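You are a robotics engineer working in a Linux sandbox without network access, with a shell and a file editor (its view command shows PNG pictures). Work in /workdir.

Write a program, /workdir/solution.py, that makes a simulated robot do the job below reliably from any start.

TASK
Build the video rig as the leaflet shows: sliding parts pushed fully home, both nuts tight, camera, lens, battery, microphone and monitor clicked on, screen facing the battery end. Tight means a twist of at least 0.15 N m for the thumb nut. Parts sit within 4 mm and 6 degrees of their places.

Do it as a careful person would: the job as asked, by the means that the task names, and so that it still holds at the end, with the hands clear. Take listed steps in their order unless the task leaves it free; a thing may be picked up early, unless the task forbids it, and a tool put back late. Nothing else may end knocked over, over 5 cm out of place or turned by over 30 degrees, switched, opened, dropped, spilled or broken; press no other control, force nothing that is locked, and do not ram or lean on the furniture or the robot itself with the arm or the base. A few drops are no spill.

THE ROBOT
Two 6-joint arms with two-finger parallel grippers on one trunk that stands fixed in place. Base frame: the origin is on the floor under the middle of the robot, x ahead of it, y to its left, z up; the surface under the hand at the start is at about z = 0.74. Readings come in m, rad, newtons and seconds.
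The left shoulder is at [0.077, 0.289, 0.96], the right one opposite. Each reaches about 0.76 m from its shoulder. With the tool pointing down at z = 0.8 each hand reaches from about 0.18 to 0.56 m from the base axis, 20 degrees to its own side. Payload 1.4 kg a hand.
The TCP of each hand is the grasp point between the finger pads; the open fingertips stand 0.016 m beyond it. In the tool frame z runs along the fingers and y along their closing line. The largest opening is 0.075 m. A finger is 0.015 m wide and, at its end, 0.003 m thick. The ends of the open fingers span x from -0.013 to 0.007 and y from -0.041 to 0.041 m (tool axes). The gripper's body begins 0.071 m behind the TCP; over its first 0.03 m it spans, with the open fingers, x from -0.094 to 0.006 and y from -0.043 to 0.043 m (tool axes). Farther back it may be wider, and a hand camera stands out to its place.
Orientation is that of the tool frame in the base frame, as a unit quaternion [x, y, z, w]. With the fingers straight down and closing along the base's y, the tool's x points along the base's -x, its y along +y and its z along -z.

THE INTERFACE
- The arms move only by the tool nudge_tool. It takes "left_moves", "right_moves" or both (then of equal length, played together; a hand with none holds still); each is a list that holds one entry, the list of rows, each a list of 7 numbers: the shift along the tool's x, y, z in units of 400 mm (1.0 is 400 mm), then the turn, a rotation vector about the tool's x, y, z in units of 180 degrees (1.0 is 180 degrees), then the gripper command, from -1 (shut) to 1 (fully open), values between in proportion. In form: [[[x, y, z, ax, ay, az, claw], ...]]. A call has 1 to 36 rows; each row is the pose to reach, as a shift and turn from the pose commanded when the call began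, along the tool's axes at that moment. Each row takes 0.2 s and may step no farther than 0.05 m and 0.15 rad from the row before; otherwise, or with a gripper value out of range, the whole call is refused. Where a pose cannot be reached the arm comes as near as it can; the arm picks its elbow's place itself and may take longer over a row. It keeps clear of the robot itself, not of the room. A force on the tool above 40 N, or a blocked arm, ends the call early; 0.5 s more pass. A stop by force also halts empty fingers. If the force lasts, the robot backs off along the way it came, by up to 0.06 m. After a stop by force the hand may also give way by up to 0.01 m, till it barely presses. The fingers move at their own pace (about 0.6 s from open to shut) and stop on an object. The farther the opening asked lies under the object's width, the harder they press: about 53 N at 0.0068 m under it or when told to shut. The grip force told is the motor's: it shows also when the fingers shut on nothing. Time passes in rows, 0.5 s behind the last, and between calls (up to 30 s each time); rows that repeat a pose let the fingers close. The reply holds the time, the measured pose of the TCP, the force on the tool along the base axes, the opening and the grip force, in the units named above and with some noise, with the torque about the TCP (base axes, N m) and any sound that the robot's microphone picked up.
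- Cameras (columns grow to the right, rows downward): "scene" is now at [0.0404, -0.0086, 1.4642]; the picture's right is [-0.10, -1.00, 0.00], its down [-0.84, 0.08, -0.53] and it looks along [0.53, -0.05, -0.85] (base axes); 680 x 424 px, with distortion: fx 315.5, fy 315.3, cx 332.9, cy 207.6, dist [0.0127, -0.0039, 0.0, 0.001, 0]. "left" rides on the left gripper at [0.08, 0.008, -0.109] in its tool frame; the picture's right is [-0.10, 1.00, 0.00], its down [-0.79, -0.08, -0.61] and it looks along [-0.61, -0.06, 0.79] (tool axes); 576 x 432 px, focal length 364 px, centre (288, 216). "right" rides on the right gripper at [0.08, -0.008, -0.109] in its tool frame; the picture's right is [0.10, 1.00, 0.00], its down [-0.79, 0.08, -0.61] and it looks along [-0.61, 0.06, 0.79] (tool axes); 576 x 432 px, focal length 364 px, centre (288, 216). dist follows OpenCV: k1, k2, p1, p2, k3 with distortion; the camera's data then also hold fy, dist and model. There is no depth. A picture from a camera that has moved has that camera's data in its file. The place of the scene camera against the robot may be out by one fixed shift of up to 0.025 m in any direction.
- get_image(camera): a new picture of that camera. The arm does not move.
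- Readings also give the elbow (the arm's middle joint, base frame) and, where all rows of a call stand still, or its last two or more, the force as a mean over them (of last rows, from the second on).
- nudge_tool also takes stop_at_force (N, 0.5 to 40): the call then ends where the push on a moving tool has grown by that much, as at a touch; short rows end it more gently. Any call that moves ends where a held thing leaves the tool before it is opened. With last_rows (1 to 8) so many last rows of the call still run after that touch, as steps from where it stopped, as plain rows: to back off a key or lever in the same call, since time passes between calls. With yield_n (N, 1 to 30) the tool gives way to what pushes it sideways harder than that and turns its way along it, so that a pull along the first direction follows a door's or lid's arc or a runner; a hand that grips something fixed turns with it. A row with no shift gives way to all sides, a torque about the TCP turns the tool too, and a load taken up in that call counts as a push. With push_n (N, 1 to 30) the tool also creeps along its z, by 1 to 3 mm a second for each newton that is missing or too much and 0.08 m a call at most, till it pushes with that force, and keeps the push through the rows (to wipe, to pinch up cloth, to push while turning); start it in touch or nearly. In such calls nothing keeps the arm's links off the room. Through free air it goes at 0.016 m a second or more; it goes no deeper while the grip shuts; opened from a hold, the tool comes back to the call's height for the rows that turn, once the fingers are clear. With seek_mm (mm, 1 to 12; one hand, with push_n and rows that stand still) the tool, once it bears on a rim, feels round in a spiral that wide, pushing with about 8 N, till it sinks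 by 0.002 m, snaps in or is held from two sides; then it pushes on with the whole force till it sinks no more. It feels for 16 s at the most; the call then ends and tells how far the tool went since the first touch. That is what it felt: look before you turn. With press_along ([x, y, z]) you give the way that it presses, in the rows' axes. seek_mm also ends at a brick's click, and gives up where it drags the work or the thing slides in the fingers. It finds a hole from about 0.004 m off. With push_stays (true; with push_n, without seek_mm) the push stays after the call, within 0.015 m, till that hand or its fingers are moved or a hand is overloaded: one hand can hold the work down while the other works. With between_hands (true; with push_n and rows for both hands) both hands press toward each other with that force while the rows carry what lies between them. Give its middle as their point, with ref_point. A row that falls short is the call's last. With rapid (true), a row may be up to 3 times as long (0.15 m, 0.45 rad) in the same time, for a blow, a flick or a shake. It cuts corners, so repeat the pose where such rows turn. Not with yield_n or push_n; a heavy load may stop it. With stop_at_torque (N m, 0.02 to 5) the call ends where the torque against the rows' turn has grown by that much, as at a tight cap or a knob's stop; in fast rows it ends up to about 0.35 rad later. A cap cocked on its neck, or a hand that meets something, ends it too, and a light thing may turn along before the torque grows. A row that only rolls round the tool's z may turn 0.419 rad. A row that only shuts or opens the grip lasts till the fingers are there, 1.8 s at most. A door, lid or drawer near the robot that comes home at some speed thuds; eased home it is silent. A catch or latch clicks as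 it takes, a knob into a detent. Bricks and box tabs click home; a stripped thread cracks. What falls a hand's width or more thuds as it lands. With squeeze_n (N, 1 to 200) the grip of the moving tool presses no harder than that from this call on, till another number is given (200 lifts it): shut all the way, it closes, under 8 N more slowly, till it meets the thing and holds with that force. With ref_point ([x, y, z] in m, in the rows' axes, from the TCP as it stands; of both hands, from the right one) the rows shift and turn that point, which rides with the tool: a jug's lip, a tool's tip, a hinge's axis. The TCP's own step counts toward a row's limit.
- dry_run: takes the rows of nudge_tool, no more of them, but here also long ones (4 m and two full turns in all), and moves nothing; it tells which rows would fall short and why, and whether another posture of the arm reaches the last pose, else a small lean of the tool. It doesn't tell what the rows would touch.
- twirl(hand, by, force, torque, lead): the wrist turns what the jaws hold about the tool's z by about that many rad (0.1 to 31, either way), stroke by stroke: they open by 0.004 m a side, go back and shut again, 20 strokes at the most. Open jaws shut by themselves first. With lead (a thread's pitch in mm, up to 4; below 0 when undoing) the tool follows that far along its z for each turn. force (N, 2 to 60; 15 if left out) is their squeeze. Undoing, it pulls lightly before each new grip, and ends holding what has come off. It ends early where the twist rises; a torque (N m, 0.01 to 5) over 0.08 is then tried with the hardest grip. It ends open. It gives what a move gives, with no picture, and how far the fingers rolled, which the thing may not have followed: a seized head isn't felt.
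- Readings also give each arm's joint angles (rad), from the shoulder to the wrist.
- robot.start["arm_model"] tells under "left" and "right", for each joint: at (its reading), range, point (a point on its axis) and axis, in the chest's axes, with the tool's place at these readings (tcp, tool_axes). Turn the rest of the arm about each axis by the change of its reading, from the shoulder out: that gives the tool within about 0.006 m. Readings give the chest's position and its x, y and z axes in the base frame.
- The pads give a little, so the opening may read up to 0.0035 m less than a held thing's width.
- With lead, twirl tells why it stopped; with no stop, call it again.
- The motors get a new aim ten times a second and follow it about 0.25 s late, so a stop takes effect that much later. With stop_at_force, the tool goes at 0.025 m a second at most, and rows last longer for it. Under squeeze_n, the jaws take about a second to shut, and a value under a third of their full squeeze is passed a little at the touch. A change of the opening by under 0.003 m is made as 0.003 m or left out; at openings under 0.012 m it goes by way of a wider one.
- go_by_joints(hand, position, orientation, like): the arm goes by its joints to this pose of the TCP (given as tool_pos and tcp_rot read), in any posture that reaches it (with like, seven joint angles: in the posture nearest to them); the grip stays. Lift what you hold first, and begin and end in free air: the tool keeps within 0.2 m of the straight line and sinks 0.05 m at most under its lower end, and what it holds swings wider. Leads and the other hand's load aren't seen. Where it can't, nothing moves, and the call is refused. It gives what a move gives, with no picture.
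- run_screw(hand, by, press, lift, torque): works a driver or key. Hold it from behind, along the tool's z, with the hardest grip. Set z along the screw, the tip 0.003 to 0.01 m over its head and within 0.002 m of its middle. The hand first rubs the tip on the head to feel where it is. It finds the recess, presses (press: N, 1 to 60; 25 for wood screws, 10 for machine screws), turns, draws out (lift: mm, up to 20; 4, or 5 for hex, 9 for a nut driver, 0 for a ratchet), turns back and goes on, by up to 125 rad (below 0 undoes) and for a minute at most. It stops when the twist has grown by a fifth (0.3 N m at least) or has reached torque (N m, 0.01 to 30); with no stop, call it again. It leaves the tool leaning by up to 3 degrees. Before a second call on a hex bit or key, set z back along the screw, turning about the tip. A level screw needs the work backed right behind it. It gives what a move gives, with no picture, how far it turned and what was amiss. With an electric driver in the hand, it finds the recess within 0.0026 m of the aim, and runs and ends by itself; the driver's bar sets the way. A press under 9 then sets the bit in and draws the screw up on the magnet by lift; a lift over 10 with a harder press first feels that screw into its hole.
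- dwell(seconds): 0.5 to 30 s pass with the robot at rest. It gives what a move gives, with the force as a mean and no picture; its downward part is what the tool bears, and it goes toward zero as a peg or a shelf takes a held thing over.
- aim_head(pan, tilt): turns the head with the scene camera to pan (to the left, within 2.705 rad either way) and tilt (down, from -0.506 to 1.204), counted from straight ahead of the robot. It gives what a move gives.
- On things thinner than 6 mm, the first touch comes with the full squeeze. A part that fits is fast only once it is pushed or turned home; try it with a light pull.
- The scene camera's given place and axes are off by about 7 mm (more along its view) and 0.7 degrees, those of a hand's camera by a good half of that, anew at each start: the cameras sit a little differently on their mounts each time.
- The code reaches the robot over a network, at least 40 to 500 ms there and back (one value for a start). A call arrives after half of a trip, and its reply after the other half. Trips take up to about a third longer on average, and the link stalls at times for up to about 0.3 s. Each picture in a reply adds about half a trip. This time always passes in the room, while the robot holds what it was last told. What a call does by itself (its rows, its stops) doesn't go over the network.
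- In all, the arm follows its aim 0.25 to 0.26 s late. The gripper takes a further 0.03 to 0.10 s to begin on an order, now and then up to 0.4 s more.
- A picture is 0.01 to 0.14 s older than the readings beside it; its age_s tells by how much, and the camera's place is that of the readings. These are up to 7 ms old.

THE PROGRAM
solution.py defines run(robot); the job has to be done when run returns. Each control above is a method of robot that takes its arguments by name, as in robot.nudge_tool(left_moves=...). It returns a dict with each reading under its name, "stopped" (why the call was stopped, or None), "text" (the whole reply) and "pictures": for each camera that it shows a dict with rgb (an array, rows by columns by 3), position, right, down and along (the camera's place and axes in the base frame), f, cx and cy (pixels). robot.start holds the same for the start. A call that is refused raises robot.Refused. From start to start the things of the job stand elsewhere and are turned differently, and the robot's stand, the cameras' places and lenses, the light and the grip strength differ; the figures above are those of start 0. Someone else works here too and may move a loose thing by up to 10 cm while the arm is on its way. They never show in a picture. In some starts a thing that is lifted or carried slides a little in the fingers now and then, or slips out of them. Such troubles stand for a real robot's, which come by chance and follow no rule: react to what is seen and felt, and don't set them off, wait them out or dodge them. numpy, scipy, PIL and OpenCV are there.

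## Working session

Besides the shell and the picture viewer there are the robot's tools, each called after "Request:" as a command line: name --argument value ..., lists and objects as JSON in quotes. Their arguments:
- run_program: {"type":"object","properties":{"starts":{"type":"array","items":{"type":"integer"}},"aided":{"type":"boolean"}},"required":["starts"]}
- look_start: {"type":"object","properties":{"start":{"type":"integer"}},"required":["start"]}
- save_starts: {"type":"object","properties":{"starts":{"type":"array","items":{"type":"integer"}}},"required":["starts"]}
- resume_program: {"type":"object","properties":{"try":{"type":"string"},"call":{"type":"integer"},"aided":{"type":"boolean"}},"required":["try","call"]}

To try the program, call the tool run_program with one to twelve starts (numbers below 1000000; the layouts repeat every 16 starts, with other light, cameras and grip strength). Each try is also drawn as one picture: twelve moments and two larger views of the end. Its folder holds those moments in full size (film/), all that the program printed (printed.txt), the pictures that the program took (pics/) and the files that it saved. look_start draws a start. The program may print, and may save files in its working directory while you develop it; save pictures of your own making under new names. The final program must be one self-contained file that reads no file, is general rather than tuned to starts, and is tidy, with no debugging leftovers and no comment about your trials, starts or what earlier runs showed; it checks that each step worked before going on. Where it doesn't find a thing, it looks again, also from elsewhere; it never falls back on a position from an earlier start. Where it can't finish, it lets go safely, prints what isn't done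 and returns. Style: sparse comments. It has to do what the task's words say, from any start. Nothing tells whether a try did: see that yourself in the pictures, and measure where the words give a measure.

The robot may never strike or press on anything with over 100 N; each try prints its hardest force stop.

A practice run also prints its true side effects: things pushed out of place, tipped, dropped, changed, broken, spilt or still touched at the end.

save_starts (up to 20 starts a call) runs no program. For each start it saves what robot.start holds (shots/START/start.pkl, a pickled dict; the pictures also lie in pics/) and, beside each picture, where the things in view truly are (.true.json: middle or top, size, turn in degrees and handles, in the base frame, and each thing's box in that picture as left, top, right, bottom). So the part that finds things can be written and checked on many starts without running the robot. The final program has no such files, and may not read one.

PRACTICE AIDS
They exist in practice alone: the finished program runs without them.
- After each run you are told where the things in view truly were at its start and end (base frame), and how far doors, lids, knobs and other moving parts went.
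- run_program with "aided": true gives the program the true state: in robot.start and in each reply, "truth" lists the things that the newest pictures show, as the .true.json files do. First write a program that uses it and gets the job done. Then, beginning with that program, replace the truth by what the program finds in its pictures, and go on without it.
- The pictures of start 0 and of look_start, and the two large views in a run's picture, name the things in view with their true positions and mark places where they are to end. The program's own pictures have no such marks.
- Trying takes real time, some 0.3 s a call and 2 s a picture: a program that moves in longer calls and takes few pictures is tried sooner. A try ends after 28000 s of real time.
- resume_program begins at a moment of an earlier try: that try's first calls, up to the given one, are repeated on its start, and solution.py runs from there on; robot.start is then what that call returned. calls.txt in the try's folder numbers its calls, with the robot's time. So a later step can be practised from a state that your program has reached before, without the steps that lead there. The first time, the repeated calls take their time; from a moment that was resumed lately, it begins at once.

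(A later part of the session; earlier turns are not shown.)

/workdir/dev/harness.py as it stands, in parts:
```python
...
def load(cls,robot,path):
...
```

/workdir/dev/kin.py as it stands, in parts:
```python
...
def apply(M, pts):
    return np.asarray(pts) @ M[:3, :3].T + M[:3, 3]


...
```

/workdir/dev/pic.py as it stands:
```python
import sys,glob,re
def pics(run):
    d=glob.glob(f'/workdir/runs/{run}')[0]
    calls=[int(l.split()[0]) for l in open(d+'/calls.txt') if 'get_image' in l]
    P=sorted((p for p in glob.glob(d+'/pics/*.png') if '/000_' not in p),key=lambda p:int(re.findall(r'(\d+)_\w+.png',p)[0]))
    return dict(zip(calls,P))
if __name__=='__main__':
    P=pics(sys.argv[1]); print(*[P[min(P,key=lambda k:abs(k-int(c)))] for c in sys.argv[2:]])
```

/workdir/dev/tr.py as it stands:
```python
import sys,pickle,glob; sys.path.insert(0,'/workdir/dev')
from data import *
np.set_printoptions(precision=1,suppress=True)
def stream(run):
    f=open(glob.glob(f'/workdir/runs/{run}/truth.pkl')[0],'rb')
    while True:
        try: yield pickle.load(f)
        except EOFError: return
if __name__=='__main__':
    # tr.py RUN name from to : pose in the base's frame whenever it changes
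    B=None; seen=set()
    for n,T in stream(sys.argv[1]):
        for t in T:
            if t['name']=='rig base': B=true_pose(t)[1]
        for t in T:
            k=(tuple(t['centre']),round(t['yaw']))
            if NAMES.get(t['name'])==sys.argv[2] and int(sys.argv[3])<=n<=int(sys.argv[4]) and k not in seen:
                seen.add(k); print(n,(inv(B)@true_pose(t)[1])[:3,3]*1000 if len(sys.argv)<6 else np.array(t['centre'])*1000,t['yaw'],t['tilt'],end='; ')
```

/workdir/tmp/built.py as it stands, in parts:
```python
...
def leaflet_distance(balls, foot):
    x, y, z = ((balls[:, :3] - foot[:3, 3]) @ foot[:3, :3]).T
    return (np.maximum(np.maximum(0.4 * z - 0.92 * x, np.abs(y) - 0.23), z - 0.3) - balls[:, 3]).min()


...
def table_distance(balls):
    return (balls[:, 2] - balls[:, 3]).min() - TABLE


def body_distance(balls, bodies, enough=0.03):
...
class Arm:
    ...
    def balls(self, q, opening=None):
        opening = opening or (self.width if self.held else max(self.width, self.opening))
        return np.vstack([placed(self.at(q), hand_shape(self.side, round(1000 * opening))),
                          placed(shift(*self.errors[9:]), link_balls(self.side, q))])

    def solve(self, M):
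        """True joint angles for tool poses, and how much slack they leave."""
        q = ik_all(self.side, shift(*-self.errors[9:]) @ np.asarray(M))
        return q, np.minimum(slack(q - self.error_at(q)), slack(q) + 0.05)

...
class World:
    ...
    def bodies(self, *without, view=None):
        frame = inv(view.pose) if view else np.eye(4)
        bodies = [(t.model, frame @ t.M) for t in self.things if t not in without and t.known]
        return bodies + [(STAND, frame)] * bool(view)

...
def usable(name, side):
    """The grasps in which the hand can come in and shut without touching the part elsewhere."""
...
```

```bash
cd /workdir/dev; cat grasps.py; cat harness.py
```

```text
from motion import *


class Grasp:
    """A tool pose in a part's frame. Those that put the part on the rig have its turn there."""

    def __init__(self, G, width, cost=0.0, spare=18, turn=None, entry=None):
        self.G, self.width, self.cost, self.turn = G, width / 1000, cost, turn
        self.opening = min((width + spare) / 1000, FULL)
        # A skewed grasp begins at another pose, and the fingers swing the part into line.
        self.skewed, self.entry = entry is not None, G if entry is None else entry
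        # The dearest grasps are too weak to lift the part, and only tow it over the table.
        self.tows = cost > 5


def tool_at(tip, closing, approach):
    """The tool pose with the middle between its fingertips at this point, given in mm."""
    R = np.column_stack([np.cross(closing, approach), closing, approach])
    return pose(R, (np.array(tip) - R @ (-1.5, 0, 16)) / 1000)


def fan(points, closing, width, angles, reach=0, cost=0.0, spare=18, around=None, skew=0):
    """Grasps from many sides of the closing line, with the fingertips so far past each point."""
    grasps, around = [], (-Z if abs(closing[2]) < 0.99 else -X) if around is None else around
    for point, angle, sign in itertools.product(points, np.radians(angles), (1, -1)):
        approach = rexp(closing * angle) @ around
        G = tool_at(point + reach * approach, sign * closing, approach)
        for lean in np.radians(np.unique(pm(skew))):
            R = rexp(np.cross(closing, approach) * lean)
            entry = tool_at(point + reach * R @ approach, sign * R @ closing, R @ approach) if skew else None
            grasps.append(Grasp(G, width, cost, spare, entry=entry))
    return grasps


def final(tip, closing, width, cameras, turns=(np.eye(3),), cost=0.0, spare=14, tilts=(0,)):
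    """Grasps from above with the hand's camera on one of these sides, for each turn that leaves the part the same."""
    return [Grasp(pose(turn.T) @ tool_at(tip, closing * np.sign(np.cross(closing, -Z) @ camera),
                                         rexp(closing * np.radians(tilt)) @ -Z),
                  width, cost + abs(tilt) / 80, spare, pose(turn))
            for camera in cameras for turn in turns for tilt in tilts]


def rolled(points, width, rolls, angles, reach, cost, spare=14):
    """Grasps from around a cylinder that lies along x."""
    return [g for a in np.radians(rolls) for g in fan(points, rx(a) @ Y, width, angles, reach, cost, spare, rx(a) @ -Z)]


ROUND, STEEP, TILTS = np.arange(0, 360, 15), np.arange(-45, 46, 7.5), (0, -12, 12, -24, 24)
BOTH, TWELVE = (np.eye(3), rz(PI)), [rz(k * PI / 6) for k in range(12)]
GRASPS = {
    'rod': final((25, 0, -5.5), Y, 15, [-X], BOTH) + fan([(0, 0, -5)], Y, 15, STEEP, spare=14)
    + rolled([(-76, 0, 0), (76, 0, 0)], 15, (-30, -15, 0, 15, 30), (0,), 8, 1.5),
    'lens': final((-46, 0, -11), Y, 48.4, [-X]) + final((-32, 0, -11), Y, 48.4, [X], cost=0.2)
    + final((-46, 0, -6), Y, 48.4, [-X], [rx(a) for a in (-0.45, -0.25, 0.25, 0.45)], 0.6)
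    + fan([(-35, 0, 0)], Y, 48.4, ROUND, 11) + rolled([(-35, 0, 0)], 48.4, (-21, -14, 14, 21), (0,), 6, 0.6, 11)
    + rolled([(11, 0, 0)], 21.5, STEEP[::2], (0,), 9, 3) + rolled([(11, 0, 0)], 21.5, (-57, -51, 51, 57), (0,), 6, 3.5, 12),
    'focus': final((0, 0, -8), X, 24.8, [Y, -Y], tilts=TILTS[:3])
    + fan([(0, -8, -8), (0, 18, -8)], X, 24.8, STEEP, cost=0.1)
    + fan([(0, 0, 3), (0, 22, 3)], X, 24.8, STEEP[::2], 3, 2.0, 24, skew=14),
    'matte': final((-4, 0, 83), X, 40, [Y, -Y], tilts=TILTS)
    + fan([(-4, 0, 66), (-4, -22, 72), (-4, 22, 72)], X, 40, STEEP)
    + fan([(-4, 0, 88)], X, 40, STEEP[::2], 16, 2.0, 35, skew=14)
    + fan([(-4, 0, 90)], X, 40, STEEP[::2], 16, 3.0, 35, skew=28),
    'filter': final((0, 0, 83), X, 7.2, [Y, -Y], BOTH, tilts=range(-60, 61, 12)) + fan([(0, 0, 83)], X, 7.2, STEEP)
    + [g for s in (1, -1) for g in fan([(1.6 * s, 0, 87)], Y, 32, STEEP, cost=0.5, around=s * X)],
    'plate': final((0, 0, 2), Y, 44, [X, -X], tilts=TILTS)
    + fan([(0, 0, 2.5), (-20, 0, 2.5), (20, 0, 2.5)], Y, 44, STEEP, cost=0.1)
    + fan([(68, 0, 10.5)], X, 12, STEEP, cost=1.5) + fan([(-68, 0, 10.5)], X, 20, STEEP, cost=1.5),
    'battery': final((0, 0, 30), Y, 56, [X, -X], BOTH, tilts=TILTS) + final((0, 0, 35), X, 32, [Y, -Y], BOTH, 0.4)
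    + final((4, 0, 42), Y, 56, [X], BOTH, 0.3)
    + fan([(0, 0, 30), (0, 0, 40)], Y, 56, ROUND, 12) + fan([(0, 0, 30)], X, 32, ROUND, 8)
    + fan([(0, 0, 30)], Z, 60, ROUND, 10, 0.2),
    'camera': final((0, 0, 35), Y, 58, [X, -X], spare=17) + fan([(0, 0, 38)], Y, 58, ROUND, 6)
    + fan([(0, 0, 35), (-8, 0, 35), (8, 0, 35)], Z, 70, ROUND, 2, 1.0)
    + fan([(-25, 0, 83), (25, 0, 83)], X, 5.7, ROUND, 7, 6),
    'mic': final((0, 0, 2), Y, 30, [X, -X], tilts=TILTS) + fan([(0, 0, 7)], X, 30, ROUND, 8, 0.2)
    + rolled([(26, 0, 36.3)], 19.8, ROUND, (-30, -15, 0, 15, 30), 5, 0.33)
    + rolled([(26, 0, 36.3)], 19.8, ROUND, (-30, -15, 0, 15, 30), 9, 0.2)
    + rolled([(-42, 0, 36.3)], 28.8, ROUND, (-34, 0, 34), 9, 1.5),
    'monitor': final((0, 0, 42), X, 16, [Y, -Y], tilts=TILTS) + fan([(0, 0, 41)], X, 16, ROUND, 2)
    + fan([(-6, 0, 5), (8, 0, 2)], Y, 30, ROUND, cost=0.3)
    + fan([(-3, -16, 41), (-3, 16, 41), (-3, -25, 41), (-3, 25, 41)], Z, 54, STEEP * 1.5, cost=0.3, spare=16),
    'nut': [g for R in TWELVE for g in final((0, 0, 5), R @ Y, 22, [R @ X], TWELVE)]
    + [g for R in TWELVE[:6] for g in fan([(0, 0, 10)], R @ Y, 22, ROUND, 6)]
    + [g for R in TWELVE[:6] for g in fan([(0, 0, 12)], R @ Y, 22, (-68, -53, 53, 68), 5, 0.5)],
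}


def pokes(tip, approaches, cost=0.0, rolls=4):
    """Poses of the shut fingers with their tips at a point, from these directions and with any roll."""
    return [Grasp(tool_at(tip, rexp(a * roll) @ unit(np.cross(a, X)), a), 0, cost + 2 * (1 + a[2]), 0, np.eye(4))
            for a in approaches for roll in np.arange(rolls) * 2 * PI / rolls]


def prods(name, tip, tilts, leans=(0,), cost=0.0):
    """Pokes that just touch the front of a sliding part near a point, best with the flat of a finger."""
    found, own, hand = [], [(MODELS[name], np.eye(4))], hand_shape('left', 0)
    for g in pokes(tip, [rx(lean) @ ry(-tilt) @ -Z for tilt in tilts for lean in leans], cost, 12):
        poses = (shift(-back) @ g.G for back in np.arange(0, 0.012, 0.0005))
        G = next((G for G in poses if body_distance(placed(G, hand), own) > 0), g.G)
        if body_distance(placed(G, hand[hand[:, 2] < -0.02]), own) > 0.002 and G is not g.G:
            found.append(Grasp(G, 0, g.cost + 0.5 * abs(G[0, 0]), 0, np.eye(4)))
    return found


# Grasps with which a part that is on the rig is brought the rest of its way, where not those that put it on.
ONWARD = {'rod': final((-5, 0, -5.5), Y, 15, [-X, X], spare=12) + final((-50, 0, -5.5), Y, 15, [-X, X], cost=0.3, spare=12)
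          + prods('rod', (-100, 0, -7), (0, 0.12, 0.25, 0.4, 0.55), (-0.5, -0.25, 0, 0.25, 0.5), 0.5),
          'focus': prods('focus', (-12.4, 0, 2), (0, 0.17, 0.3), (-0.2, 0, 0.2))
          + prods('focus', (-12.4, 17, 5), (0.1, 0.2, 0.3), (-0.75, -0.9, -1.05), 1)
          + prods('focus', (-12.4, 33, 9.5), (0.1, 0.2, 0.3), (-0.45, -0.6, -0.75, -0.9), 2)
          + prods('focus', (-12.4, -33, 9.5), (0.3, 0.4, 0.5), (0.45, 0.6, 0.75, 0.9), 2)
          + prods('focus', (-12.4, -47, 2), (0.2, 0.3, 0.4), (0.2, 0.35, 0.5, 0.65), 3),
          'matte': prods('matte', (-24, 0, 8), (0.12, 0.25, 0.4, 0.55), (-0.5, -0.25, 0, 0.25, 0.5))
          + final((-4, 0, 83), X, 40, [Y, -Y], cost=1, tilts=TILTS),
          'nut': final((0, 0, 5), Y, 22, [X], spare=18)}
TONGUE = final((43, 0, 47), X, 10.6, [Y, -Y], spare=24, tilts=TILTS)
BRACES = [g for a, out in itertools.product((0.8, 0.5, 0.2), (0.8, 0, 1.5)) for s in (1, -1)
          for g in pokes((73, 54 * s, 13.5), [rz(s * out) @ ry(a) @ -Z])]


@functools.cache
def usable(name, side):
    """The grasps in which the hand can come in and shut without touching the part elsewhere."""
    own = [(MODELS[name], np.eye(4))]

    def fits(g):
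        shut, wide = (hand_shape(side, round(1000 * w)) for w in (g.width + 0.003, g.opening))
        poses = [(g.entry @ shift(z=-back), wide) for back in (0, 0.012, 0.03)] + [(g.G, shut)]
        return all(body_distance(placed(M, balls), own) > 0.0004 for M, balls in poses)

    return [g for g in GRASPS[name] if fits(g)]


class Step:
    """A part's place on the rig, the way it goes there, how far, its leading point and what takes it. In mm."""

    def __init__(self, name, place, way, depth, lead, host, force, held=None):
        self.name, self.place, self.way, self.depth = name, shift(*np.array(place) / 1000), way, depth / 1000
        self.lead, self.host, self.force, self.held = np.array(lead) / 1000, host, force, (held or depth) / 1000
        self.caught, self.twist = (0.0003, pose(rz(-1.2))) if name == 'nut' else (0.004, np.eye(4))
        self.solids, self.clicks, self.mouth = at(SHAPES[name], *place), force > 20, apply(self.at(0), self.lead)

    def at(self, depth):
        return shift(*self.way * (depth - self.depth)) @ self.place


STEPS = [Step('rod', (-112.5, 30, 31.1), X, 65, (100, 0, 0), 'base', 11, 42),
         Step('rod', (-112.5, -30, 31.1), X, 65, (100, 0, 0), 'base', 11, 42),
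         Step('focus', (-89.9, 0, 31.1), X, 135, (12.4, 0, 0), 'rod', 12, 115),
         Step('camera', (-32.5, 0, 47), -Z, 6.5, (0, 0, 0), 'base', 37),
         Step('lens', (-78.7, 0, 87), X, 8.8, (10, 0, 0), 'camera', 37),
         Step('matte', (-168.3, 0, 30.3), X, 60.2, (16, 0, 0), 'rod', 12),
         Step('battery', (43, 0, 46.7), -Z, 11.3, (0, 0, 0), 'base', 37),
         Step('filter', (-160.2, 0, 46.7), -Z, 79.5, (0, 0, 0), 'matte', 8),
         Step('plate', (-32.5, 0, 117.1), -Z, 17.5, (0, 0, 0), 'camera', 10),
         Step('nut', (-57.5, 0, 125.8), -Z, 8.8, (0, 0, 0), 'camera', 4, 2),
         Step('nut', (-7.5, 0, 125.8), -Z, 8.8, (0, 0, 0), 'camera', 4, 2),
         Step('mic', (-100.5, 0, 125.8), -Z, 8.8, (0, 0, 0), 'plate', 37),
         Step('monitor', (35.5, 0, 125.8), -Z, 8.8, (0, 0, 0), 'plate', 37)]


@functools.cache
def rig_model(steps, base=True):
    """The parts of these steps in their places, as one model."""
    solids = SHAPES['base'] * base + [solid for step in steps for solid in step.solids]
    return Model(solids) if solids else None
import sys,os,pickle,time,glob,traceback; sys.path.insert(0,'/workdir/dev')
import numpy as np
np.set_printoptions(precision=1,suppress=True,linewidth=170)
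T0=time.time(); CAP=7800
class Proxy:
    def __init__(s,robot,n=0): s.r,s.start,s.n,s.truth,s.log=robot,robot.start,n,[],[]
    def __getattr__(s,k):
        f=getattr(s.r,k)
        if k=='Refused': return f
        def g(**kw):
            if time.time()-T0>CAP: raise RuntimeError('time cap')
            r=f(**kw); s.n+=1
            if r.get('truth'):
                s.truth=r['truth']
                with open('truth.pkl','ab') as f_: pickle.dump((s.n,r['truth']),f_)
            return r
        return g
def save(w,tag):
    r=w.robot; keep=[(a.robot,a.blocks,a.reply) for a in w.arms]; w.robot=None
    for a in w.arms: a.robot,a.blocks,a.reply=None,{},None
    import copyreg,vision
    names={id(m):k for k,m in vision.MODELS.items()}
    class P(pickle.Pickler):
        def persistent_id(s,o): return names.get(id(o)) if isinstance(o,vision.Model) else str(sys.modules['grasps'].STEPS.index(o)) if type(o).__name__=='Step' else None
    P(open(f'ck_{tag}.pkl','wb')).dump((w.__dict__,r.n)); sys.modules['kin'].dbg(f'[ck {tag} call {r.n}]')
    w.robot=r
    for a,k in zip(w.arms,keep): a.robot,a.blocks,a.reply=k
def load(cls,robot,path):
    import vision
    class U(pickle.Unpickler):
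        def persistent_load(s,k): return sys.modules['grasps'].STEPS[int(k)] if k.isdigit() else vision.MODELS[k]
    d,n=U(open(glob.glob(path)[0],'rb')).load(); w=cls.__new__(cls); w.__dict__=d; w.robot=robot and Proxy(robot,n)
    for a in w.arms: a.robot=w.robot; a.clicked=False
    if robot:
        import kin,cv2; cv2.setNumThreads(1); kin.LOG.append(open('log.txt','w')); overlays()
        for a in w.arms: a.note(robot.start)
    return w
def overlays():
    import kin,data,cv2
    n=[0]
    def f(view,bodies):
        bodies=[b for b in bodies if np.linalg.norm(b[1][:3,3])<0.4]
        cv2.imwrite(f'ov{n[0]:03d}.jpg',data.draw(view,bodies)[::-1,::-1]); kin.dbg(f'    [ov{n[0]}]'); n[0]+=1
    kin.SHOTS.append(f)
def picview(w,path,width=0.0):
    import json,cv2,data,explore,kin,arm as A
    side='left' if 'left' in os.path.basename(path) else 'right'
    p=json.load(open(path[:-3]+'json')); p['rgb']=cv2.imread(path)[...,::-1]
    return A.HandView(w.arms[side=='right'],p,kin.ik_all(side,data.campose(p)@kin.inv(explore.CAM[side])),width)
def begin(cls,robot):
    import kin,cv2; cv2.setNumThreads(1); kin.LOG.append(open('log.txt','w')); overlays()
    return cls(Proxy(robot)),int(os.getcwd().split('start')[-1])
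def marks(cls):
    t0=time.time()
    def mark(w,tag):
        save(w,f'{len(w.done):02d}{tag}'); return f'DONE {tag} real {time.time()-t0:.0f} cpu {time.process_time():.0f} mem {__import__("resource").getrusage(0).ru_maxrss>>10} sim {max(a.reply["clock"] for a in w.arms):.0f}'
    cls.mark=mark
def go(cls,robot,path=None):
    import job,kin
    marks(cls)
    w=load(cls,robot,path) if path else begin(cls,robot)[0]
    kin.STAMP.append(lambda: w.robot.n if w.robot else 0)
    try:
        try: w.build() if not path else w.carry_on()
        except (job.Trouble,robot.Refused) as e: kin.dbg('STOPPED',e); print('Stopped',e)
        w.withdraw()
    except Exception: kin.dbg('CRASH',traceback.format_exc()); print('CRASH'); save(w,'crash')
```

```bash
cd /workdir/dev; export OMP_NUM_THREADS=1 OPENBLAS_NUM_THREADS=1; cat mont.py; python tr.py 040_start71 focus 0 215 x; echo; python pic.py 040_start71 189 195; python mont.py /workdir/tmp/m.png 3 0.9 0 ../runs/040_start71/ov012.jpg ../runs/040_start71/ov013.jpg ../runs/040_start71/ov016.jpg; grep -n -i "force\|leant" ../runs/040_start71/printed.txt | head
```

```text
import sys,cv2,numpy as np
# usage: mont.py out cols scale rot files...
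out,cols,sc,rot=sys.argv[1],int(sys.argv[2]),float(sys.argv[3]),int(sys.argv[4])
ims=[]
for f in sys.argv[5:]:
    im=cv2.imread(f)
    if rot&1: im=im[::-1,::-1]
    if rot&2: im=(255*(im/255.)**0.55).astype(np.uint8)
    im=cv2.resize(im,None,fx=sc,fy=sc,interpolation=cv2.INTER_CUBIC if sc>1 else cv2.INTER_AREA)
    cv2.putText(im,f.split('/')[-1][:-4],(4,14),0,0.45,(0,255,255),1)
    ims.append(im)
h=max(i.shape[0] for i in ims);w=max(i.shape[1] for i in ims)
rows=(len(ims)+cols-1)//cols
M=np.zeros((rows*h,cols*w,3),np.uint8)
for k,i in enumerate(ims): M[k//cols*h:k//cols*h+i.shape[0],k%cols*w:k%cols*w+i.shape[1]]=i
cv2.imwrite(out,M)
1 [662. 322. 774.] -146.0 0; 198 [659. 320. 777.] -139.0 13; 199 [661. 322. 811.] -139.0 12; 201 [383. 517. 823.] -1.0 9; 202 [383. 517. 823.] 0.0 9; 204 [383. 529. 827.] 0.0 2; 205 [384. 529. 776.] 0.0 2; 208 [384. 529. 774.] 0.0 0; 
/workdir/runs/040_start71/pics/222_left.png /workdir/runs/040_start71/pics/228_left.png
```

View /workdir/tmp/m.png

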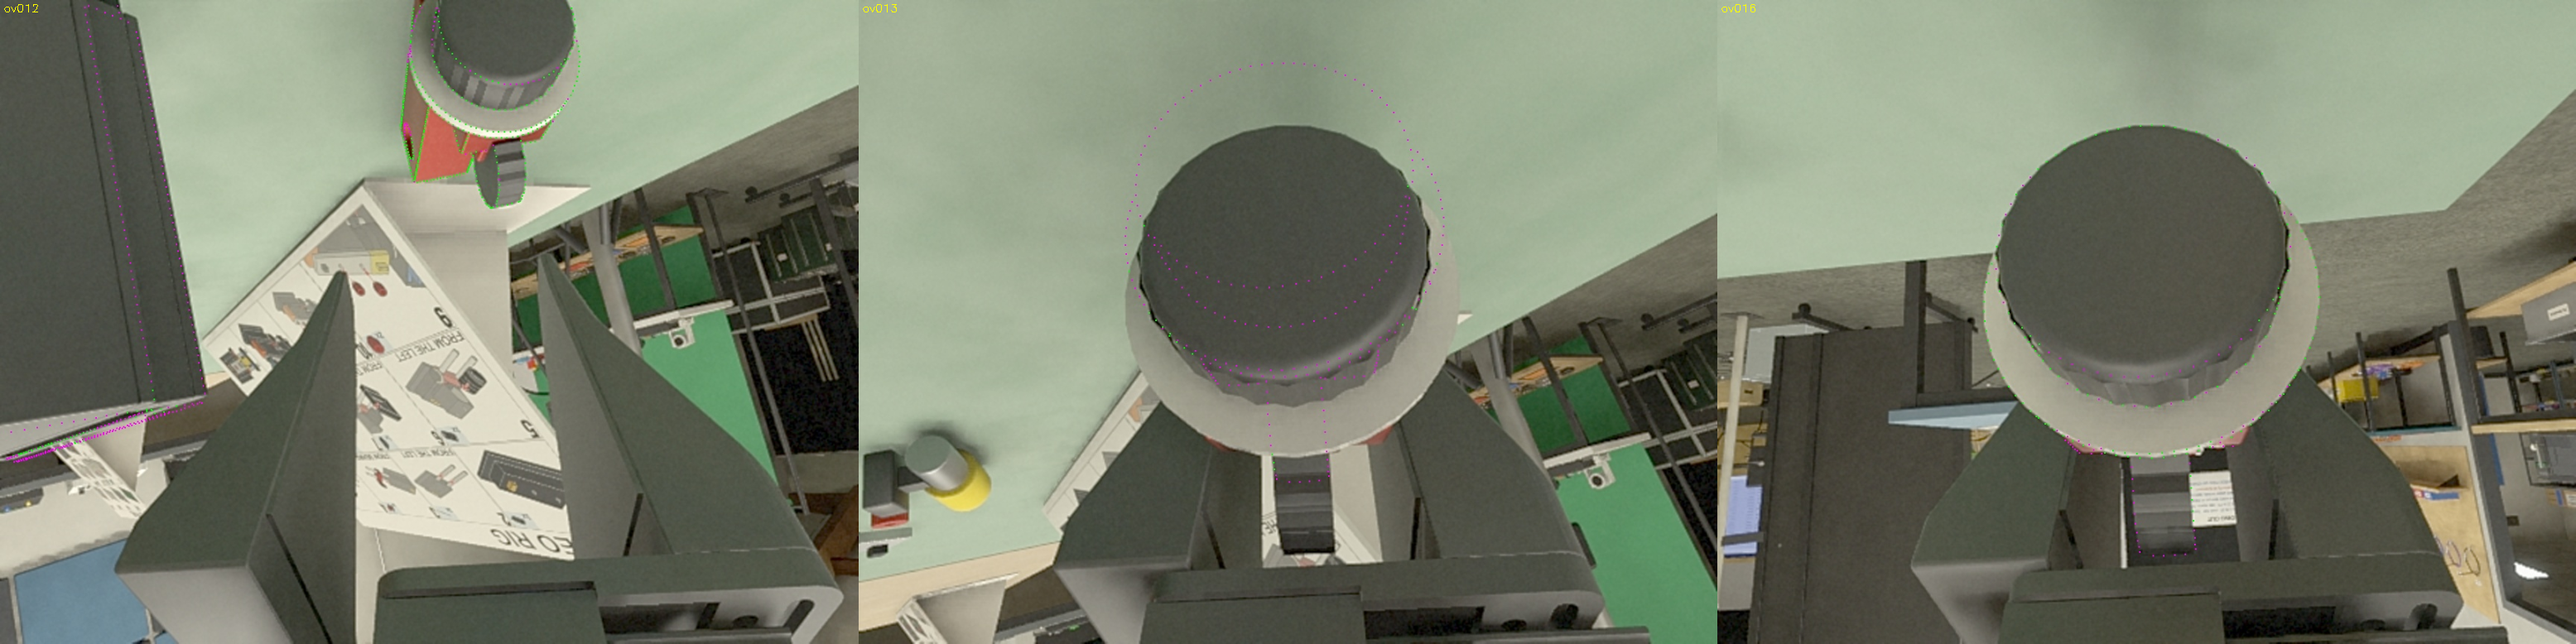

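```bash
cd /workdir/dev; cat space.py hand.py plan.py; grep -h "passed its limit\|blocked" ../runs/039*/log.txt ../runs/040*/log.txt | cut -c1-150
```

```text
import functools
from hand import *

# Sections of a finger in mm: z, back edge, front edge, thickness.
FINGER = np.array([(16, -3, 0, 3), (8, -10.5, 7.7, 3.3), (0, -18, 7.7, 4), (-15, -31, 7.7, 6.5), (-34, -50, 8, 14),
                   (-48, -94, 8, 20), (-66, -94, 8.5, 24)])
STAND = Model([box((-50, 150), pm(440), (780, 842), 'grey'), box((-50, 75), pm(65), (842, 1400), 'black')], 0.05)


@functools.cache
def hand_shape(side, opening):
    """Balls (x, y, z, radius) over the hand's surface, for an opening in mm."""
    balls = []
    for z in (16, 12, 8, 3, -3, -9, -15, -24, -34, -41, -48, -57, -66):
        back, front, thick = (np.interp(-z, -FINGER[:, 0], FINGER[:, k]) for k in (1, 2, 3))
        for x in np.linspace(back, front, int((front - back) / (5 if z > -20 else 14)) + 2):
            balls += [(x, s * (opening / 2 + t), z, 0) for s in (1, -1) for t in (0, thick)]
    balls += [(x, y, -80, 13) for x in np.linspace(-81, -5, 5) for y in np.linspace(-32, 32, 5)]
    balls += [(-44, 0, z, 33) for z in (-110, -135, -160, -185)] + [(x, 0, -122, 14) for x in (0, 20, 40, 60)]
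    balls += [(x, 6 * SIDE[side] + y, z, 14) for x, z in ((78, -131), (96, -115), (92, -135), (82, -114))
              for y in (-12, 12)]
    return np.array(balls) / 1000


def link_balls(side, q):
    p = chain(side, q)[1]
    t = np.linspace(0, 1, 7)[:, None]
    return np.column_stack([np.vstack([p[2] + t * (p[3] - p[2]), p[3] + t[3::3] * (p[4] - p[3])]), np.full(9, 0.042)])


def placed(M, balls):
    return np.column_stack([apply(M, balls[:, :3]), balls[:, 3]])


def skin_balls(model, M):
    return np.column_stack([apply(M, model.skin), np.zeros(len(model.skin))])


def stand_distance(balls):
    """To the robot's own slab, shoulders and pole, with the margin that it keeps from them."""
    x, y, z, r = balls.T
    slab = np.array([x - 0.165, np.abs(y) - 0.46, z - 0.857])
    slab = np.linalg.norm(np.maximum(slab, 0), axis=0) + np.minimum(slab.max(0), 0)
    shoulders = np.maximum(np.hypot(x - 0.06, np.abs(y) - 0.3) - np.where(z > 0.92, 0.057, 0.037), z - 1.01)
    return (np.minimum(np.minimum(slab, shoulders), np.maximum(x - 0.09, np.abs(y) - 0.08)) - r).min()


def leaflet_distance(balls, foot):
    x, y, z = ((balls[:, :3] - foot[:3, 3]) @ foot[:3, :3]).T
    return (np.maximum(np.maximum(0.4 * z - 0.92 * x, np.abs(y) - 0.23), z - 0.3) - balls[:, 3]).min()


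def arm_distance(balls, others):
    others = others[others[:, 3] > 0]
    return (np.linalg.norm(balls[:, None, :3] - others[:, :3], axis=2) - balls[:, 3:] - others[:, 3]).min() - 0.015


def table_distance(balls):
    return (balls[:, 2] - balls[:, 3]).min() - TABLE


def body_distance(balls, bodies, enough=0.03):
    for model, M in bodies:
        p = (balls[:, :3] - M[:3, 3]) @ M[:3, :3]
        near = (np.abs(p - model.centre) - model.size / 2).max(1) - balls[:, 3] < enough
        if near.any():
            enough = min(enough, (model.distance(p[near]) - balls[near, 3]).min())
    return enough
import numpy as np
import cv2
from scipy.spatial import ConvexHull
from vision import *

# Outline of the left hand's shut fingers in mm: x, y, z and the way each corner moves as they open.
CORNERS = np.array([
    (7.58, 2.27, 8.28, 1), (7.67, 6.39, -15.29, 1), (7.84, 22.05, -53.17, 1), (-1.53, -0.13, 16.55, 1),
    (-16.22, -0.26, 1.15, 1), (-42.79, 1.46, -28.58, 1), (7.53, -2.14, 8.26, -1), (7.68, -6.22, -15.25, -1),
    (8.29, -22.96, -56.73, -1), (-1.54, 0.07, 16.56, -1), (-16.21, 0.11, 1.15, -1), (-48.52, -2.1, -34.7, -1),
    (8.1, -30, -65.93, 1), (8.26, -2, -65.95, 1), (8.92, -3.98, -64.58, -1), (8.91, -20.98, -64.65, -1)])
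LINES = np.array([(1, 0), (2, 1), (6, 7), (7, 8), (14, 15), (3, 4), (4, 5), (10, 9), (11, 10), (12, 13)])
FINGER_TIP = [(7.7, 0, 12), (7.7, 2, 12), (-1.5, 0, 16.5), (-1.5, 2, 16.5),
              (7.7, 0, -15.3), (7.7, 6.4, -15.3), (-31, 0.5, -15.3), (-31, 6, -15.3)]
FINGER_ROOT = FINGER_TIP[4:] + [(8.3, 23, -55), (8.5, 23.5, -66), (8.5, 2, -66), (-60, 23, -55), (-80, 2, -66),
                                (-80, 23, -66)]


def corners(x, y, z):
    return [(a, b, c) for a in x for b in y for c in z]


def hand_blocks(side, width):
    """Convex pieces of the hand that its own camera sees, in the tool frame."""
    half = width * 500
    pieces = [(np.array(p) + (0, half, 0)) * (1, s, 1) for p in (FINGER_TIP, FINGER_ROOT) for s in (1, -1)]
    pieces += [corners((-20, 8.5), (half - 35, half + 24), (-80, -65.5)), corners((-90, 0), pm(48), (-100, -76))]
    return [np.array(p) * (1, SIDE[side], 1) / 1000 for p in pieces]


def hand_depth(picture, side, width, mount):
    """Depth of the hand's own parts at each pixel."""
    h, w = picture['rgb'].shape[:2]
    f, c = picture['f'], np.array([picture['cx'] - 0.5, picture['cy'] - 0.5])
    depth = np.full((h, w), np.inf, np.float32)
    for piece in hand_blocks(side, width):
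        P = apply(inv(mount), piece)
        mask = np.zeros((h, w), np.uint8)
        cv2.fillConvexPoly(mask, cv2.convexHull(np.rint(P[:, :2] / P[:, 2:] * f + c).astype(np.int32)), 1)
        v, u = np.nonzero(mask)
        planes = np.unique(ConvexHull(P).equations.round(7), axis=0)
        planes = planes[planes[:, 3] > 0]
        slope = np.column_stack([(u - c[0]) / f, (v - c[1]) / f, np.ones(len(u))]) @ planes[:, :3].T
        t = np.minimum((planes[:, 3] / np.maximum(-slope, 1e-3)).max(1), P[:, 2].max())
        depth[v, u] = np.minimum(depth[v, u], t)
    return cv2.erode(np.minimum(depth, 9), np.ones((7, 7), np.uint8))


def finger_edges(view, side, width, M, reach):
    Q = (CORNERS[:, :3] / 1000 + np.outer(CORNERS[:, 3] * width / 2, Y)) * (1, SIDE[side], 1)
    group = np.repeat(np.arange(10 if width > 0.03 else 5), 22)
    a, b = Q[LINES[group, 0]], Q[LINES[group, 1]]
    p = a + (b - a) * np.resize(np.linspace(0.08, 0.92, 22), len(group))[:, None]
    t = (b - a) / np.linalg.norm(b - a, axis=1, keepdims=True) * SIDE[side]
    colour = np.array([np.tile(c, (len(p), 1)) for c in (RGB[0] * view.gain, (60., 60, 60))])
    e = Profiles()
    e.measure(view, M, p, t, group, reach, colour, group % 5 == 4, np.zeros(len(p)))
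    return e


def find_mount(side, shots, nominal):
    """The camera's true pose in the tool frame, from pictures of the fingers at known openings."""
    M = guess = inv(nominal)
    for step in (0.0007, 0.00025):
        grid = np.stack(np.meshgrid(*[np.arange(-20, 21) * step] * 3), -1).reshape(-1, 3).astype(np.float32)
        score = 0
        for view, width in shots:
            e = finger_edges(view, side, width, M, 44)
            J, table = e.offsets(M)[1][:, :3].astype(np.float32), e.table(2.5)
            columns = (np.clip((part @ J.T * 2 + 88.5).astype(np.int16), 0, 176) for part in np.split(grid, 41))
            score = score + np.concatenate([table[np.arange(e.n), c].sum(1) for c in columns])
        M = moved(M, np.r_[grid[score.argmax()], 0, 0, 0])
    prior = adjoint(M).T @ np.linalg.inv(spread(0.005, 0.003)) @ adjoint(M)
    for sigma in (3, 2, 1.5, 1, 1, 1):
        H, b = prior.copy(), -prior @ twist_between(guess, M)
        for view, width in shots:
            r, w, J, _ = finger_edges(view, side, width, M, 8).match(M, sigma)
            H, b = H + J.T @ (w[:, None] * J), b + J.T @ (w * r)
        M = moved(M, np.linalg.solve(H, b))
    return inv(M)
import collections
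from scipy.spatial import cKDTree
from grasps import *

# The stances in which parts are put down, where not only upright.
STEADY = {'camera': [0, 1, 2, 3, 4], 'monitor': [0, 1, 2, 3], 'battery': [0, 1, 2, 3, 4], 'mic': [1, 2, 3],
          'nut': [0, 2]}
LIFT = 0.035
Leg = collections.namedtuple('Leg', 'cost thing arm grasp place', defaults=[None] * 3)


def outline(bodies):
    """Points that cover the bodies as seen from above."""
    points = np.vstack([apply(M, model.skin)[:, :2] for model, M in bodies] + [np.full((1, 2), 9)])
    return np.unique(np.round(points / 0.006), axis=0) * 0.006


def built(B, steps=STEPS):
    return [(MODELS['base'], B)] + [(MODELS[s.name], B @ s.place) for s in steps]


def lanes(B, steps=STEPS):
    """The rig with the room that its sliding parts need."""
    return built(B) + [(MODELS[s.name], B @ s.at(depth)) for s in steps if s.way is X
                       for depth in np.arange(-0.015, s.depth, 0.02)]


def strain(arm, poses):
    """A cost for tool poses that grows toward the end of the arm's reach."""
    room = arm.solve(poses)[1]
    return np.where(room > 0.03, 6 * np.maximum(0.15 - room, 0), np.inf)


def fitting_cost(arm, B, step, grasps):
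    """What it costs to put the part on with each grasp, for one or many poses of the base."""
    cost = np.full(B.shape[:-2] + (len(grasps),), np.inf)
    for k, g in enumerate(grasps):
        if g.turn is not None:
            poses = [shift(z=0.008) @ step.at(-0.015), step.place @ step.twist]
            cost[..., k] = strain(arm, B[..., None, :, :] @ (np.array(poses) @ g.turn @ g.G)).max(-1)
    return cost


class Planner(Mover):
    """Chooses grasps, and places where a part is put down to be gripped anew."""

    def placements(self, thing, keep_out):
        """Poses in which the part could be put down, with what they cost."""
        cradled = thing.name in ('rod', 'filter')
        found = [(M, 0.5) for M in self.slots(thing) * cradled]
        taken = cKDTree(np.vstack([outline(self.bodies(thing)), keep_out]))
        grid = np.stack(np.meshgrid(np.arange(0.22, 0.56, 0.015), np.arange(-0.56, 0.6, 0.015)), -1).reshape(-1, 2)
        free = np.minimum(taken.query(grid)[0], self.margin(grid) - 0.01)
        reach = np.hypot(grid[:, 0] - 0.06, np.abs(grid[:, 1]) - 0.3)
        shared = np.hypot(grid[:, 0] - 0.06, np.abs(grid[:, 1]) + 0.3) < 0.48
        worth = np.minimum(free - thing.model.radius, 0.05) - 0.5 * np.maximum(np.abs(reach - 0.34) - 0.09, 0)
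        worth, spots = np.where(free > 0.035, worth + 0.02 * shared, -1), []
        while len(spots) < 14 and worth.max() > -0.1:
            spots.append(grid[np.argmax(worth + 0.1 * shared * (len(spots) > 10))])
            worth[np.linalg.norm(grid - spots[-1], axis=1) < 0.06] = -1
        tried = [sum(np.hypot(*p - M[:2, 3]) < 0.06 for M in thing.visited) for p in spots]
        for k, yaw in itertools.product(STEADY.get(thing.name, [0]), np.arange(16) * PI / 8):
            S = STANCES[thing.name][k]
            shape = thin(outline([(thing.model, pose(rz(yaw)) @ S)])[:-1], 60)
            points = np.reshape(spots, (-1, 1, 2)) + shape
            room = np.minimum(taken.query(points)[0], self.margin(points)).min(1, initial=1)
            found += [(on_table(*p, yaw) @ S, 2 * cradled + 8 * max(0.05 - r, 0) + visits)
                      for p, r, visits in zip(spots, room, tried) if r > 0.018]
        return found

    def towings(self, thing):
        """Poses to which the part could be drawn over the table."""
        found = []
        for R in TWELVE * thing.portable:
            for distance in (0.02, 0.04, 0.06, 0.08):
                M = shift(*distance * R[0]) @ thing.M
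                balls = skin_balls(thing.model, M)
                if body_distance(balls, self.bodies(thing)) < 0.01:
                    break
                found += [(M, 1 - 10 * distance)] * int(self.margin(balls[:, :2]).min() > 0.01)
        return found

    def touched(self, balls, thing):
        return [t for t in self.things if t is not thing and body_distance(balls, [(t.model, t.M)]) < (
            -0.0005 if t.name == thing.name + ' rest' else 0.004)]

    def in_the_way(self, arm, thing, T, opening, rig=(), margin=0.002):
        """The things that keep the open hand from this pose, or None if the robot or the rig to come does."""
        poses = np.array([T, T @ shift(z=-0.02), T @ shift(z=-0.045), shift(z=LIFT) @ T])
        qs, room = arm.solve(poses)
        if room.min() < 0 or min(self.clearance(arm, q, [], opening, table=False) for q in qs) < margin:
            return None
        eye, balls = (poses[2] @ arm.mount)[:3, 3], np.vstack([arm.balls(q, opening) for q in qs])
        if STAND.cast(eye, apply(T, [(0, 0, 0.01)]) - 0.005 * X - eye)[0][0] < 1 or body_distance(balls, rig) < 0.015:
            return None
        return self.touched(balls, thing)

    def in_the_lane(self, arm, thing, step, grasp):
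        """The things that keep the hand from putting the part on, or None if the arm or the rig does."""
        poses = self.site @ np.array([step.at(depth) for depth in np.linspace(step.held, -0.015, 5)])
        qs, rig = arm.solve(poses @ grasp.turn @ grasp.G)[0], built(self.site, STEPS[:STEPS.index(step)])
        if min(self.clearance(arm, q, rig, grasp.width + more) for q in qs[::4] for more in (-0.004, 0.006)) < 0.0005:
            return None
        if step.name == 'lens' and not self.brace_for(arm, qs[0], self.site):
            return None
        if step is not self.step:
            return []
        balls = np.vstack([arm.balls(q, grasp.opening) for q in qs] + [skin_balls(thing.model, M) for M in poses])
        return [t for t in self.touched(balls, thing) if t.loose]

    def brace_for(self, arm, q, B):
        """A tool pose in which the other arm can hold the base down while this one pushes from these joint angles."""
        other, rig = self.other(arm), built(B, STEPS[:5])
        poses = B @ np.array([g.G for g in BRACES])
        costs = np.maximum(strain(other, poses), strain(other, poses @ shift(z=-0.05))) + [g.cost for g in BRACES]
        # The robot keeps the commanded poses apart, and these lie far beyond the soft arms.
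        pushing = np.vstack([arm.balls(q + arm.yield_to(q, force * B[:3, 0], 0 * Z), 0.06) for force in (0, 20, 40)])
        best, least = None, np.inf
        for k in np.argsort(costs):
            if costs[k] >= least:
                break
            joints = other.solve(shift(z=0.005) @ poses[k])[0]
            balls, pressing = (other.balls(joints + other.yield_to(joints, -force * Z, 0.016 * Z), 0.001) for force in (0, 25))
            room = min(min(arm_distance(b, pushing), stand_distance(b) + 0.01) for b in (balls, pressing))
            free = min(body_distance(balls, rig + [(t.model, t.M) for t in self.things if t.loose and arm.held]),
                       table_distance(balls) - 0.008, leaflet_distance(balls, self.leaflet) - 0.015)
            if room > 0.012 and free > 0.002 and costs[k] + 30 * max(0.05 - room, 0) < least:
                best, least = BRACES[k], costs[k] + 30 * max(0.05 - room, 0)
        return best

    def plan(self, thing, step, keep_out, waiting=()):
        """The first leg of a part's cheapest way onto the rig. If other things wait for it, it is only put aside."""
        options = [(arm, g) for arm in self.arms for g in usable(thing.name, arm.side)]
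        tows = np.array([g.tows for _, g in options])
        nearby = [(thing.M, np.inf)] + (self.towings(thing) if tows.any() else [])
        places, putting = (np.array(a) for a in zip(*nearby, *self.placements(thing, keep_out)))
        gripping, fitting = [], []
        for arm in self.arms:
            grasps = usable(thing.name, arm.side)
            T, cost = places[:, None] @ np.array([g.G for g in grasps]), np.array([g.cost for g in grasps])
            T[0] = thing.M @ np.array([g.entry for g in grasps])
            low = np.zeros(T.shape[:2])
            for k, g in enumerate(grasps):
                balls = hand_shape(arm.side, round(1000 * g.opening))
                rows, index = np.unique(T[:, k, 2].round(5), axis=0, return_inverse=True)
                low[:, k] = ((rows[:, :3] @ balls[:, :3].T - balls[:, 3] * 1.4).min(1) + rows[:, 3])[index]
            wrist, tilt = T[..., 2, 3] - T[..., 2, :3] @ HAND - TABLE, 1 + T[..., 2, 2]
            ok = (low > TABLE + 0.0012) & (tilt < 0.8) & (wrist > 0.11)
            c = np.where(ok, 0.8 * tilt + 4 * np.maximum(tilt - 0.5, 0) + 100 * np.maximum(0.135 - wrist, 0), np.inf)
            c[ok] += np.maximum(strain(arm, T[ok]), strain(arm, shift(z=LIFT) @ T[ok]))
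            gripping.append(c + cost / 2)
            fitting.append(fitting_cost(arm, self.site, step, grasps) + cost / 2)
        gripping, fitting = np.hstack(gripping), np.hstack(fitting)
        gripping[0] += [1.5 * thing.failed.count((arm.side, g.G.tobytes())) for arm, g in options]
        square = np.array([np.inf if g.skewed or g.tows else 0 for _, g in options])
        putting = np.where((np.arange(len(places)) < len(nearby))[:, None] == tows, 1 + putting[:, None], np.inf)
        checked, rig = {}, built(self.site, STEPS[:STEPS.index(step)]) * (step is not self.step)
        while True:
            to_go, legs = fitting, []
            for _ in range(4):
                onward = gripping + square + to_go
                through = gripping + putting + onward.min(1)[:, None]
                legs.append((through.min(0), through.argmin(0), onward.argmin(1)))
                to_go = np.minimum(fitting, legs[-1][0])
            total = gripping[0] + (legs[-1][0] if waiting else to_go)
            k = total.argmin()
            if not np.isfinite(total[k]):
                return Leg(np.inf, thing)
            path = [(0, k)]
            for cost, place, pick in legs[::-1]:
                if cost[k] < fitting[k] or waiting and len(path) == 1:
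                    path += [(place[k], k), (place[k], pick[place[k]])]
                    k = path[-1][1]
            for p, k in [leg for leg in path + [(-1, k)] if leg not in checked]:
                arm, g = options[k]
                costs, tight = fitting if p < 0 else gripping[p], False
                if p < 0:
                    found = self.in_the_lane(arm, thing, step, g)
                else:
                    grip = arm, thing, places[p] @ (g.G if p else g.entry), g.opening, rig if p or not waiting else ()
                    found = self.in_the_way(*grip, 0.018 if p else 0.01)
                    if found is None and p < len(nearby):
                        found, tight = self.in_the_way(*grip), True
                checked[p, k] = found
                if found != [] or tight:
                    loose = found is not None and all(p <= 0 and t.portable and t not in waiting for t in found)
                    costs[k] += 4 * len(found) + 3 * tight if loose else np.inf
                    break
            else:
                self.path = [(p, *options[k], places[p]) for p, k in path]
                (arm, g), found = options[path[0][1]], checked[path[0]] or checked[-1, path[-1][1]]
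                if not found:
                    return Leg(total.min(), thing, arm, g, places[path[1][0]] if len(path) > 1 else None)
                hand = placed(thing.M @ g.entry, hand_shape(arm.side, round(1000 * g.opening)))[:, :2]
                leg = self.put_aside(found[0], np.vstack([keep_out, hand]), (*waiting, thing))
                if leg.arm:
                    return leg._replace(cost=total.min())
                if checked[path[0]]:
                    gripping[path[0]] = np.inf
                else:
                    fitting[path[-1][1]] = np.inf

    def step_for(self, thing):
        return next(s for s in STEPS if s.name == thing.name and s not in self.done)

    def put_aside(self, thing, keep_out, waiting):
        return self.plan(thing, self.step_for(thing), np.vstack([keep_out, outline([(thing.model, thing.M)])]), waiting)
869 TROUBLE the right arm stopped in row 5 (right hand): the arm was blocked; the commanded pose is now the measured one
191 TROUBLE the left arm stopped in row 10 (left hand): the force on the tool passed its limit at 116 N (the readings are from after the stop); the co
991 TROUBLE the right arm stopped in row 8 (right hand): the arm was blocked (forearm on something outside); the commanded pose is now the measured on
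```

```bash
cd /workdir/dev; export OMP_NUM_THREADS=1 OPENBLAS_NUM_THREADS=1; cat > /workdir/tmp/a.py <<'E'
import sys; sys.path.insert(0,'/workdir/dev')
from harness import *
from job import *
from tr import stream
w=load(Builder,None,'/workdir/runs/040_start71/ck_02rod.pkl')
t=w.all('focus')[0]; arm=w.arms[0]
print(t.centre*1000, w.leaflet[:3,3]*1000, w.leaflet[:3,0], arm.errors*1000)
for g in usable('focus','left'):
    T=t.M@g.entry; q,room=arm.solve(T)
    tilt=np.degrees(np.arccos(-(t.M@g.G)[2,2].round(6)))
    if room>0.03 and 29<tilt<46:
        b=arm.balls(q,g.opening); k=np.argmin(b[:,2]-b[:,3])
        print(round(tilt),g.skewed,g.G[:3,3]*1000,'room',round(float(room),2),'table',round(table_distance(b)*1000,1),apply(inv(T),b[k,:3])*1000,'leaf',round(leaflet_distance(b,w.leaflet)*1000),'body',round(body_distance(b,w.bodies(t))*1000),'own',round(body_distance(b,[(t.model,t.M)])*1000,1), round(table_distance(b[b[:,3]>0])*1000,1))
seen={}
for n,T in stream('040_start71'):
    if n>190: break
    for x in T: seen[x['name']]=x
for k,x in seen.items(): print(k,np.array(x.get('centre',x.get('top')))*1000,x.get('size'),x.get('yaw'))
E
python /workdir/tmp/a.py; cat ../runs/040_start71/printed.txt | cut -c1-200 | head -20; ls ../runs/040_start71/film
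```

```text
[665.5 323.7 774.8] [720.  10. 740.] [1.  0.1 0. ] [  7.  -10.    0.5 -52.6  23.4  15.8   1.   -0.2  -0.1 -11.4   0.2   0.6]
30 True [ 0.  -7.8 13.5] room 0.09 table 7.0 [ -0.  -27.5  16. ] leaf 37 body 30 own 5.0 59.6
45 True [ 0.  11.7 11.1] room 0.25 table 8.2 [  7.7 -27.8   8. ] leaf 35 body 30 own 0.7 19.9
rig base [413. -39. 769.] [0.165, 0.13, 0.058] -43.0
support rod [352.  61. 771.] [0.015, 0.015, 0.2] -43.0
focus unit [662. 322. 774.] [0.046, 0.115, 0.069] -146.0
matte box [526. 291. 794.] [0.04, 0.104, 0.109] -15.0
filter frame [516. 465. 795.] [0.007, 0.08, 0.101] -60.0
top plate [ 545. -201.  749.] [0.172, 0.044, 0.018] -19.0
box camera [ 380. -215.  769.] [0.09, 0.058, 0.088] 171.0
camera lens [409. 153. 770.] [0.048, 0.048, 0.083] -160.0
rig battery [ 438. -337.  756.] [0.032, 0.056, 0.06] -171.0
thumb nut [527. 147. 748.] [0.022, 0.022, 0.016] -92.0
camera microphone [623.  27. 755.] [0.103, 0.03, 0.05] 108.0
camera monitor [ 541. -417.  752.] [0.03, 0.084, 0.068] -116.0
rod rest [352. 338. 749.] [0.12, 0.09, 0.018] -82.0
filter rest [516. 465. 755.] [0.05, 0.07, 0.03] -60.0
lens rest [410. 157. 746.] [0.06, 0.06, 0.013] -70.0
leaflet [812.  21. 873.] [0.42, 0.193, 0.265] -84.0
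face plate [ 515. -858.  756.] [0.28, 0.16, 0.032] -90.0
Stopped the filter is nowhere to be seen
00_0s.png
01_43s.png
02_129s.png
03_182s.png
04_296s.png
05_414s.png
06_640s.png
07_882s.png
08_1085s.png
09_1269s.png
10_1569s.png
11_1798s.png
```

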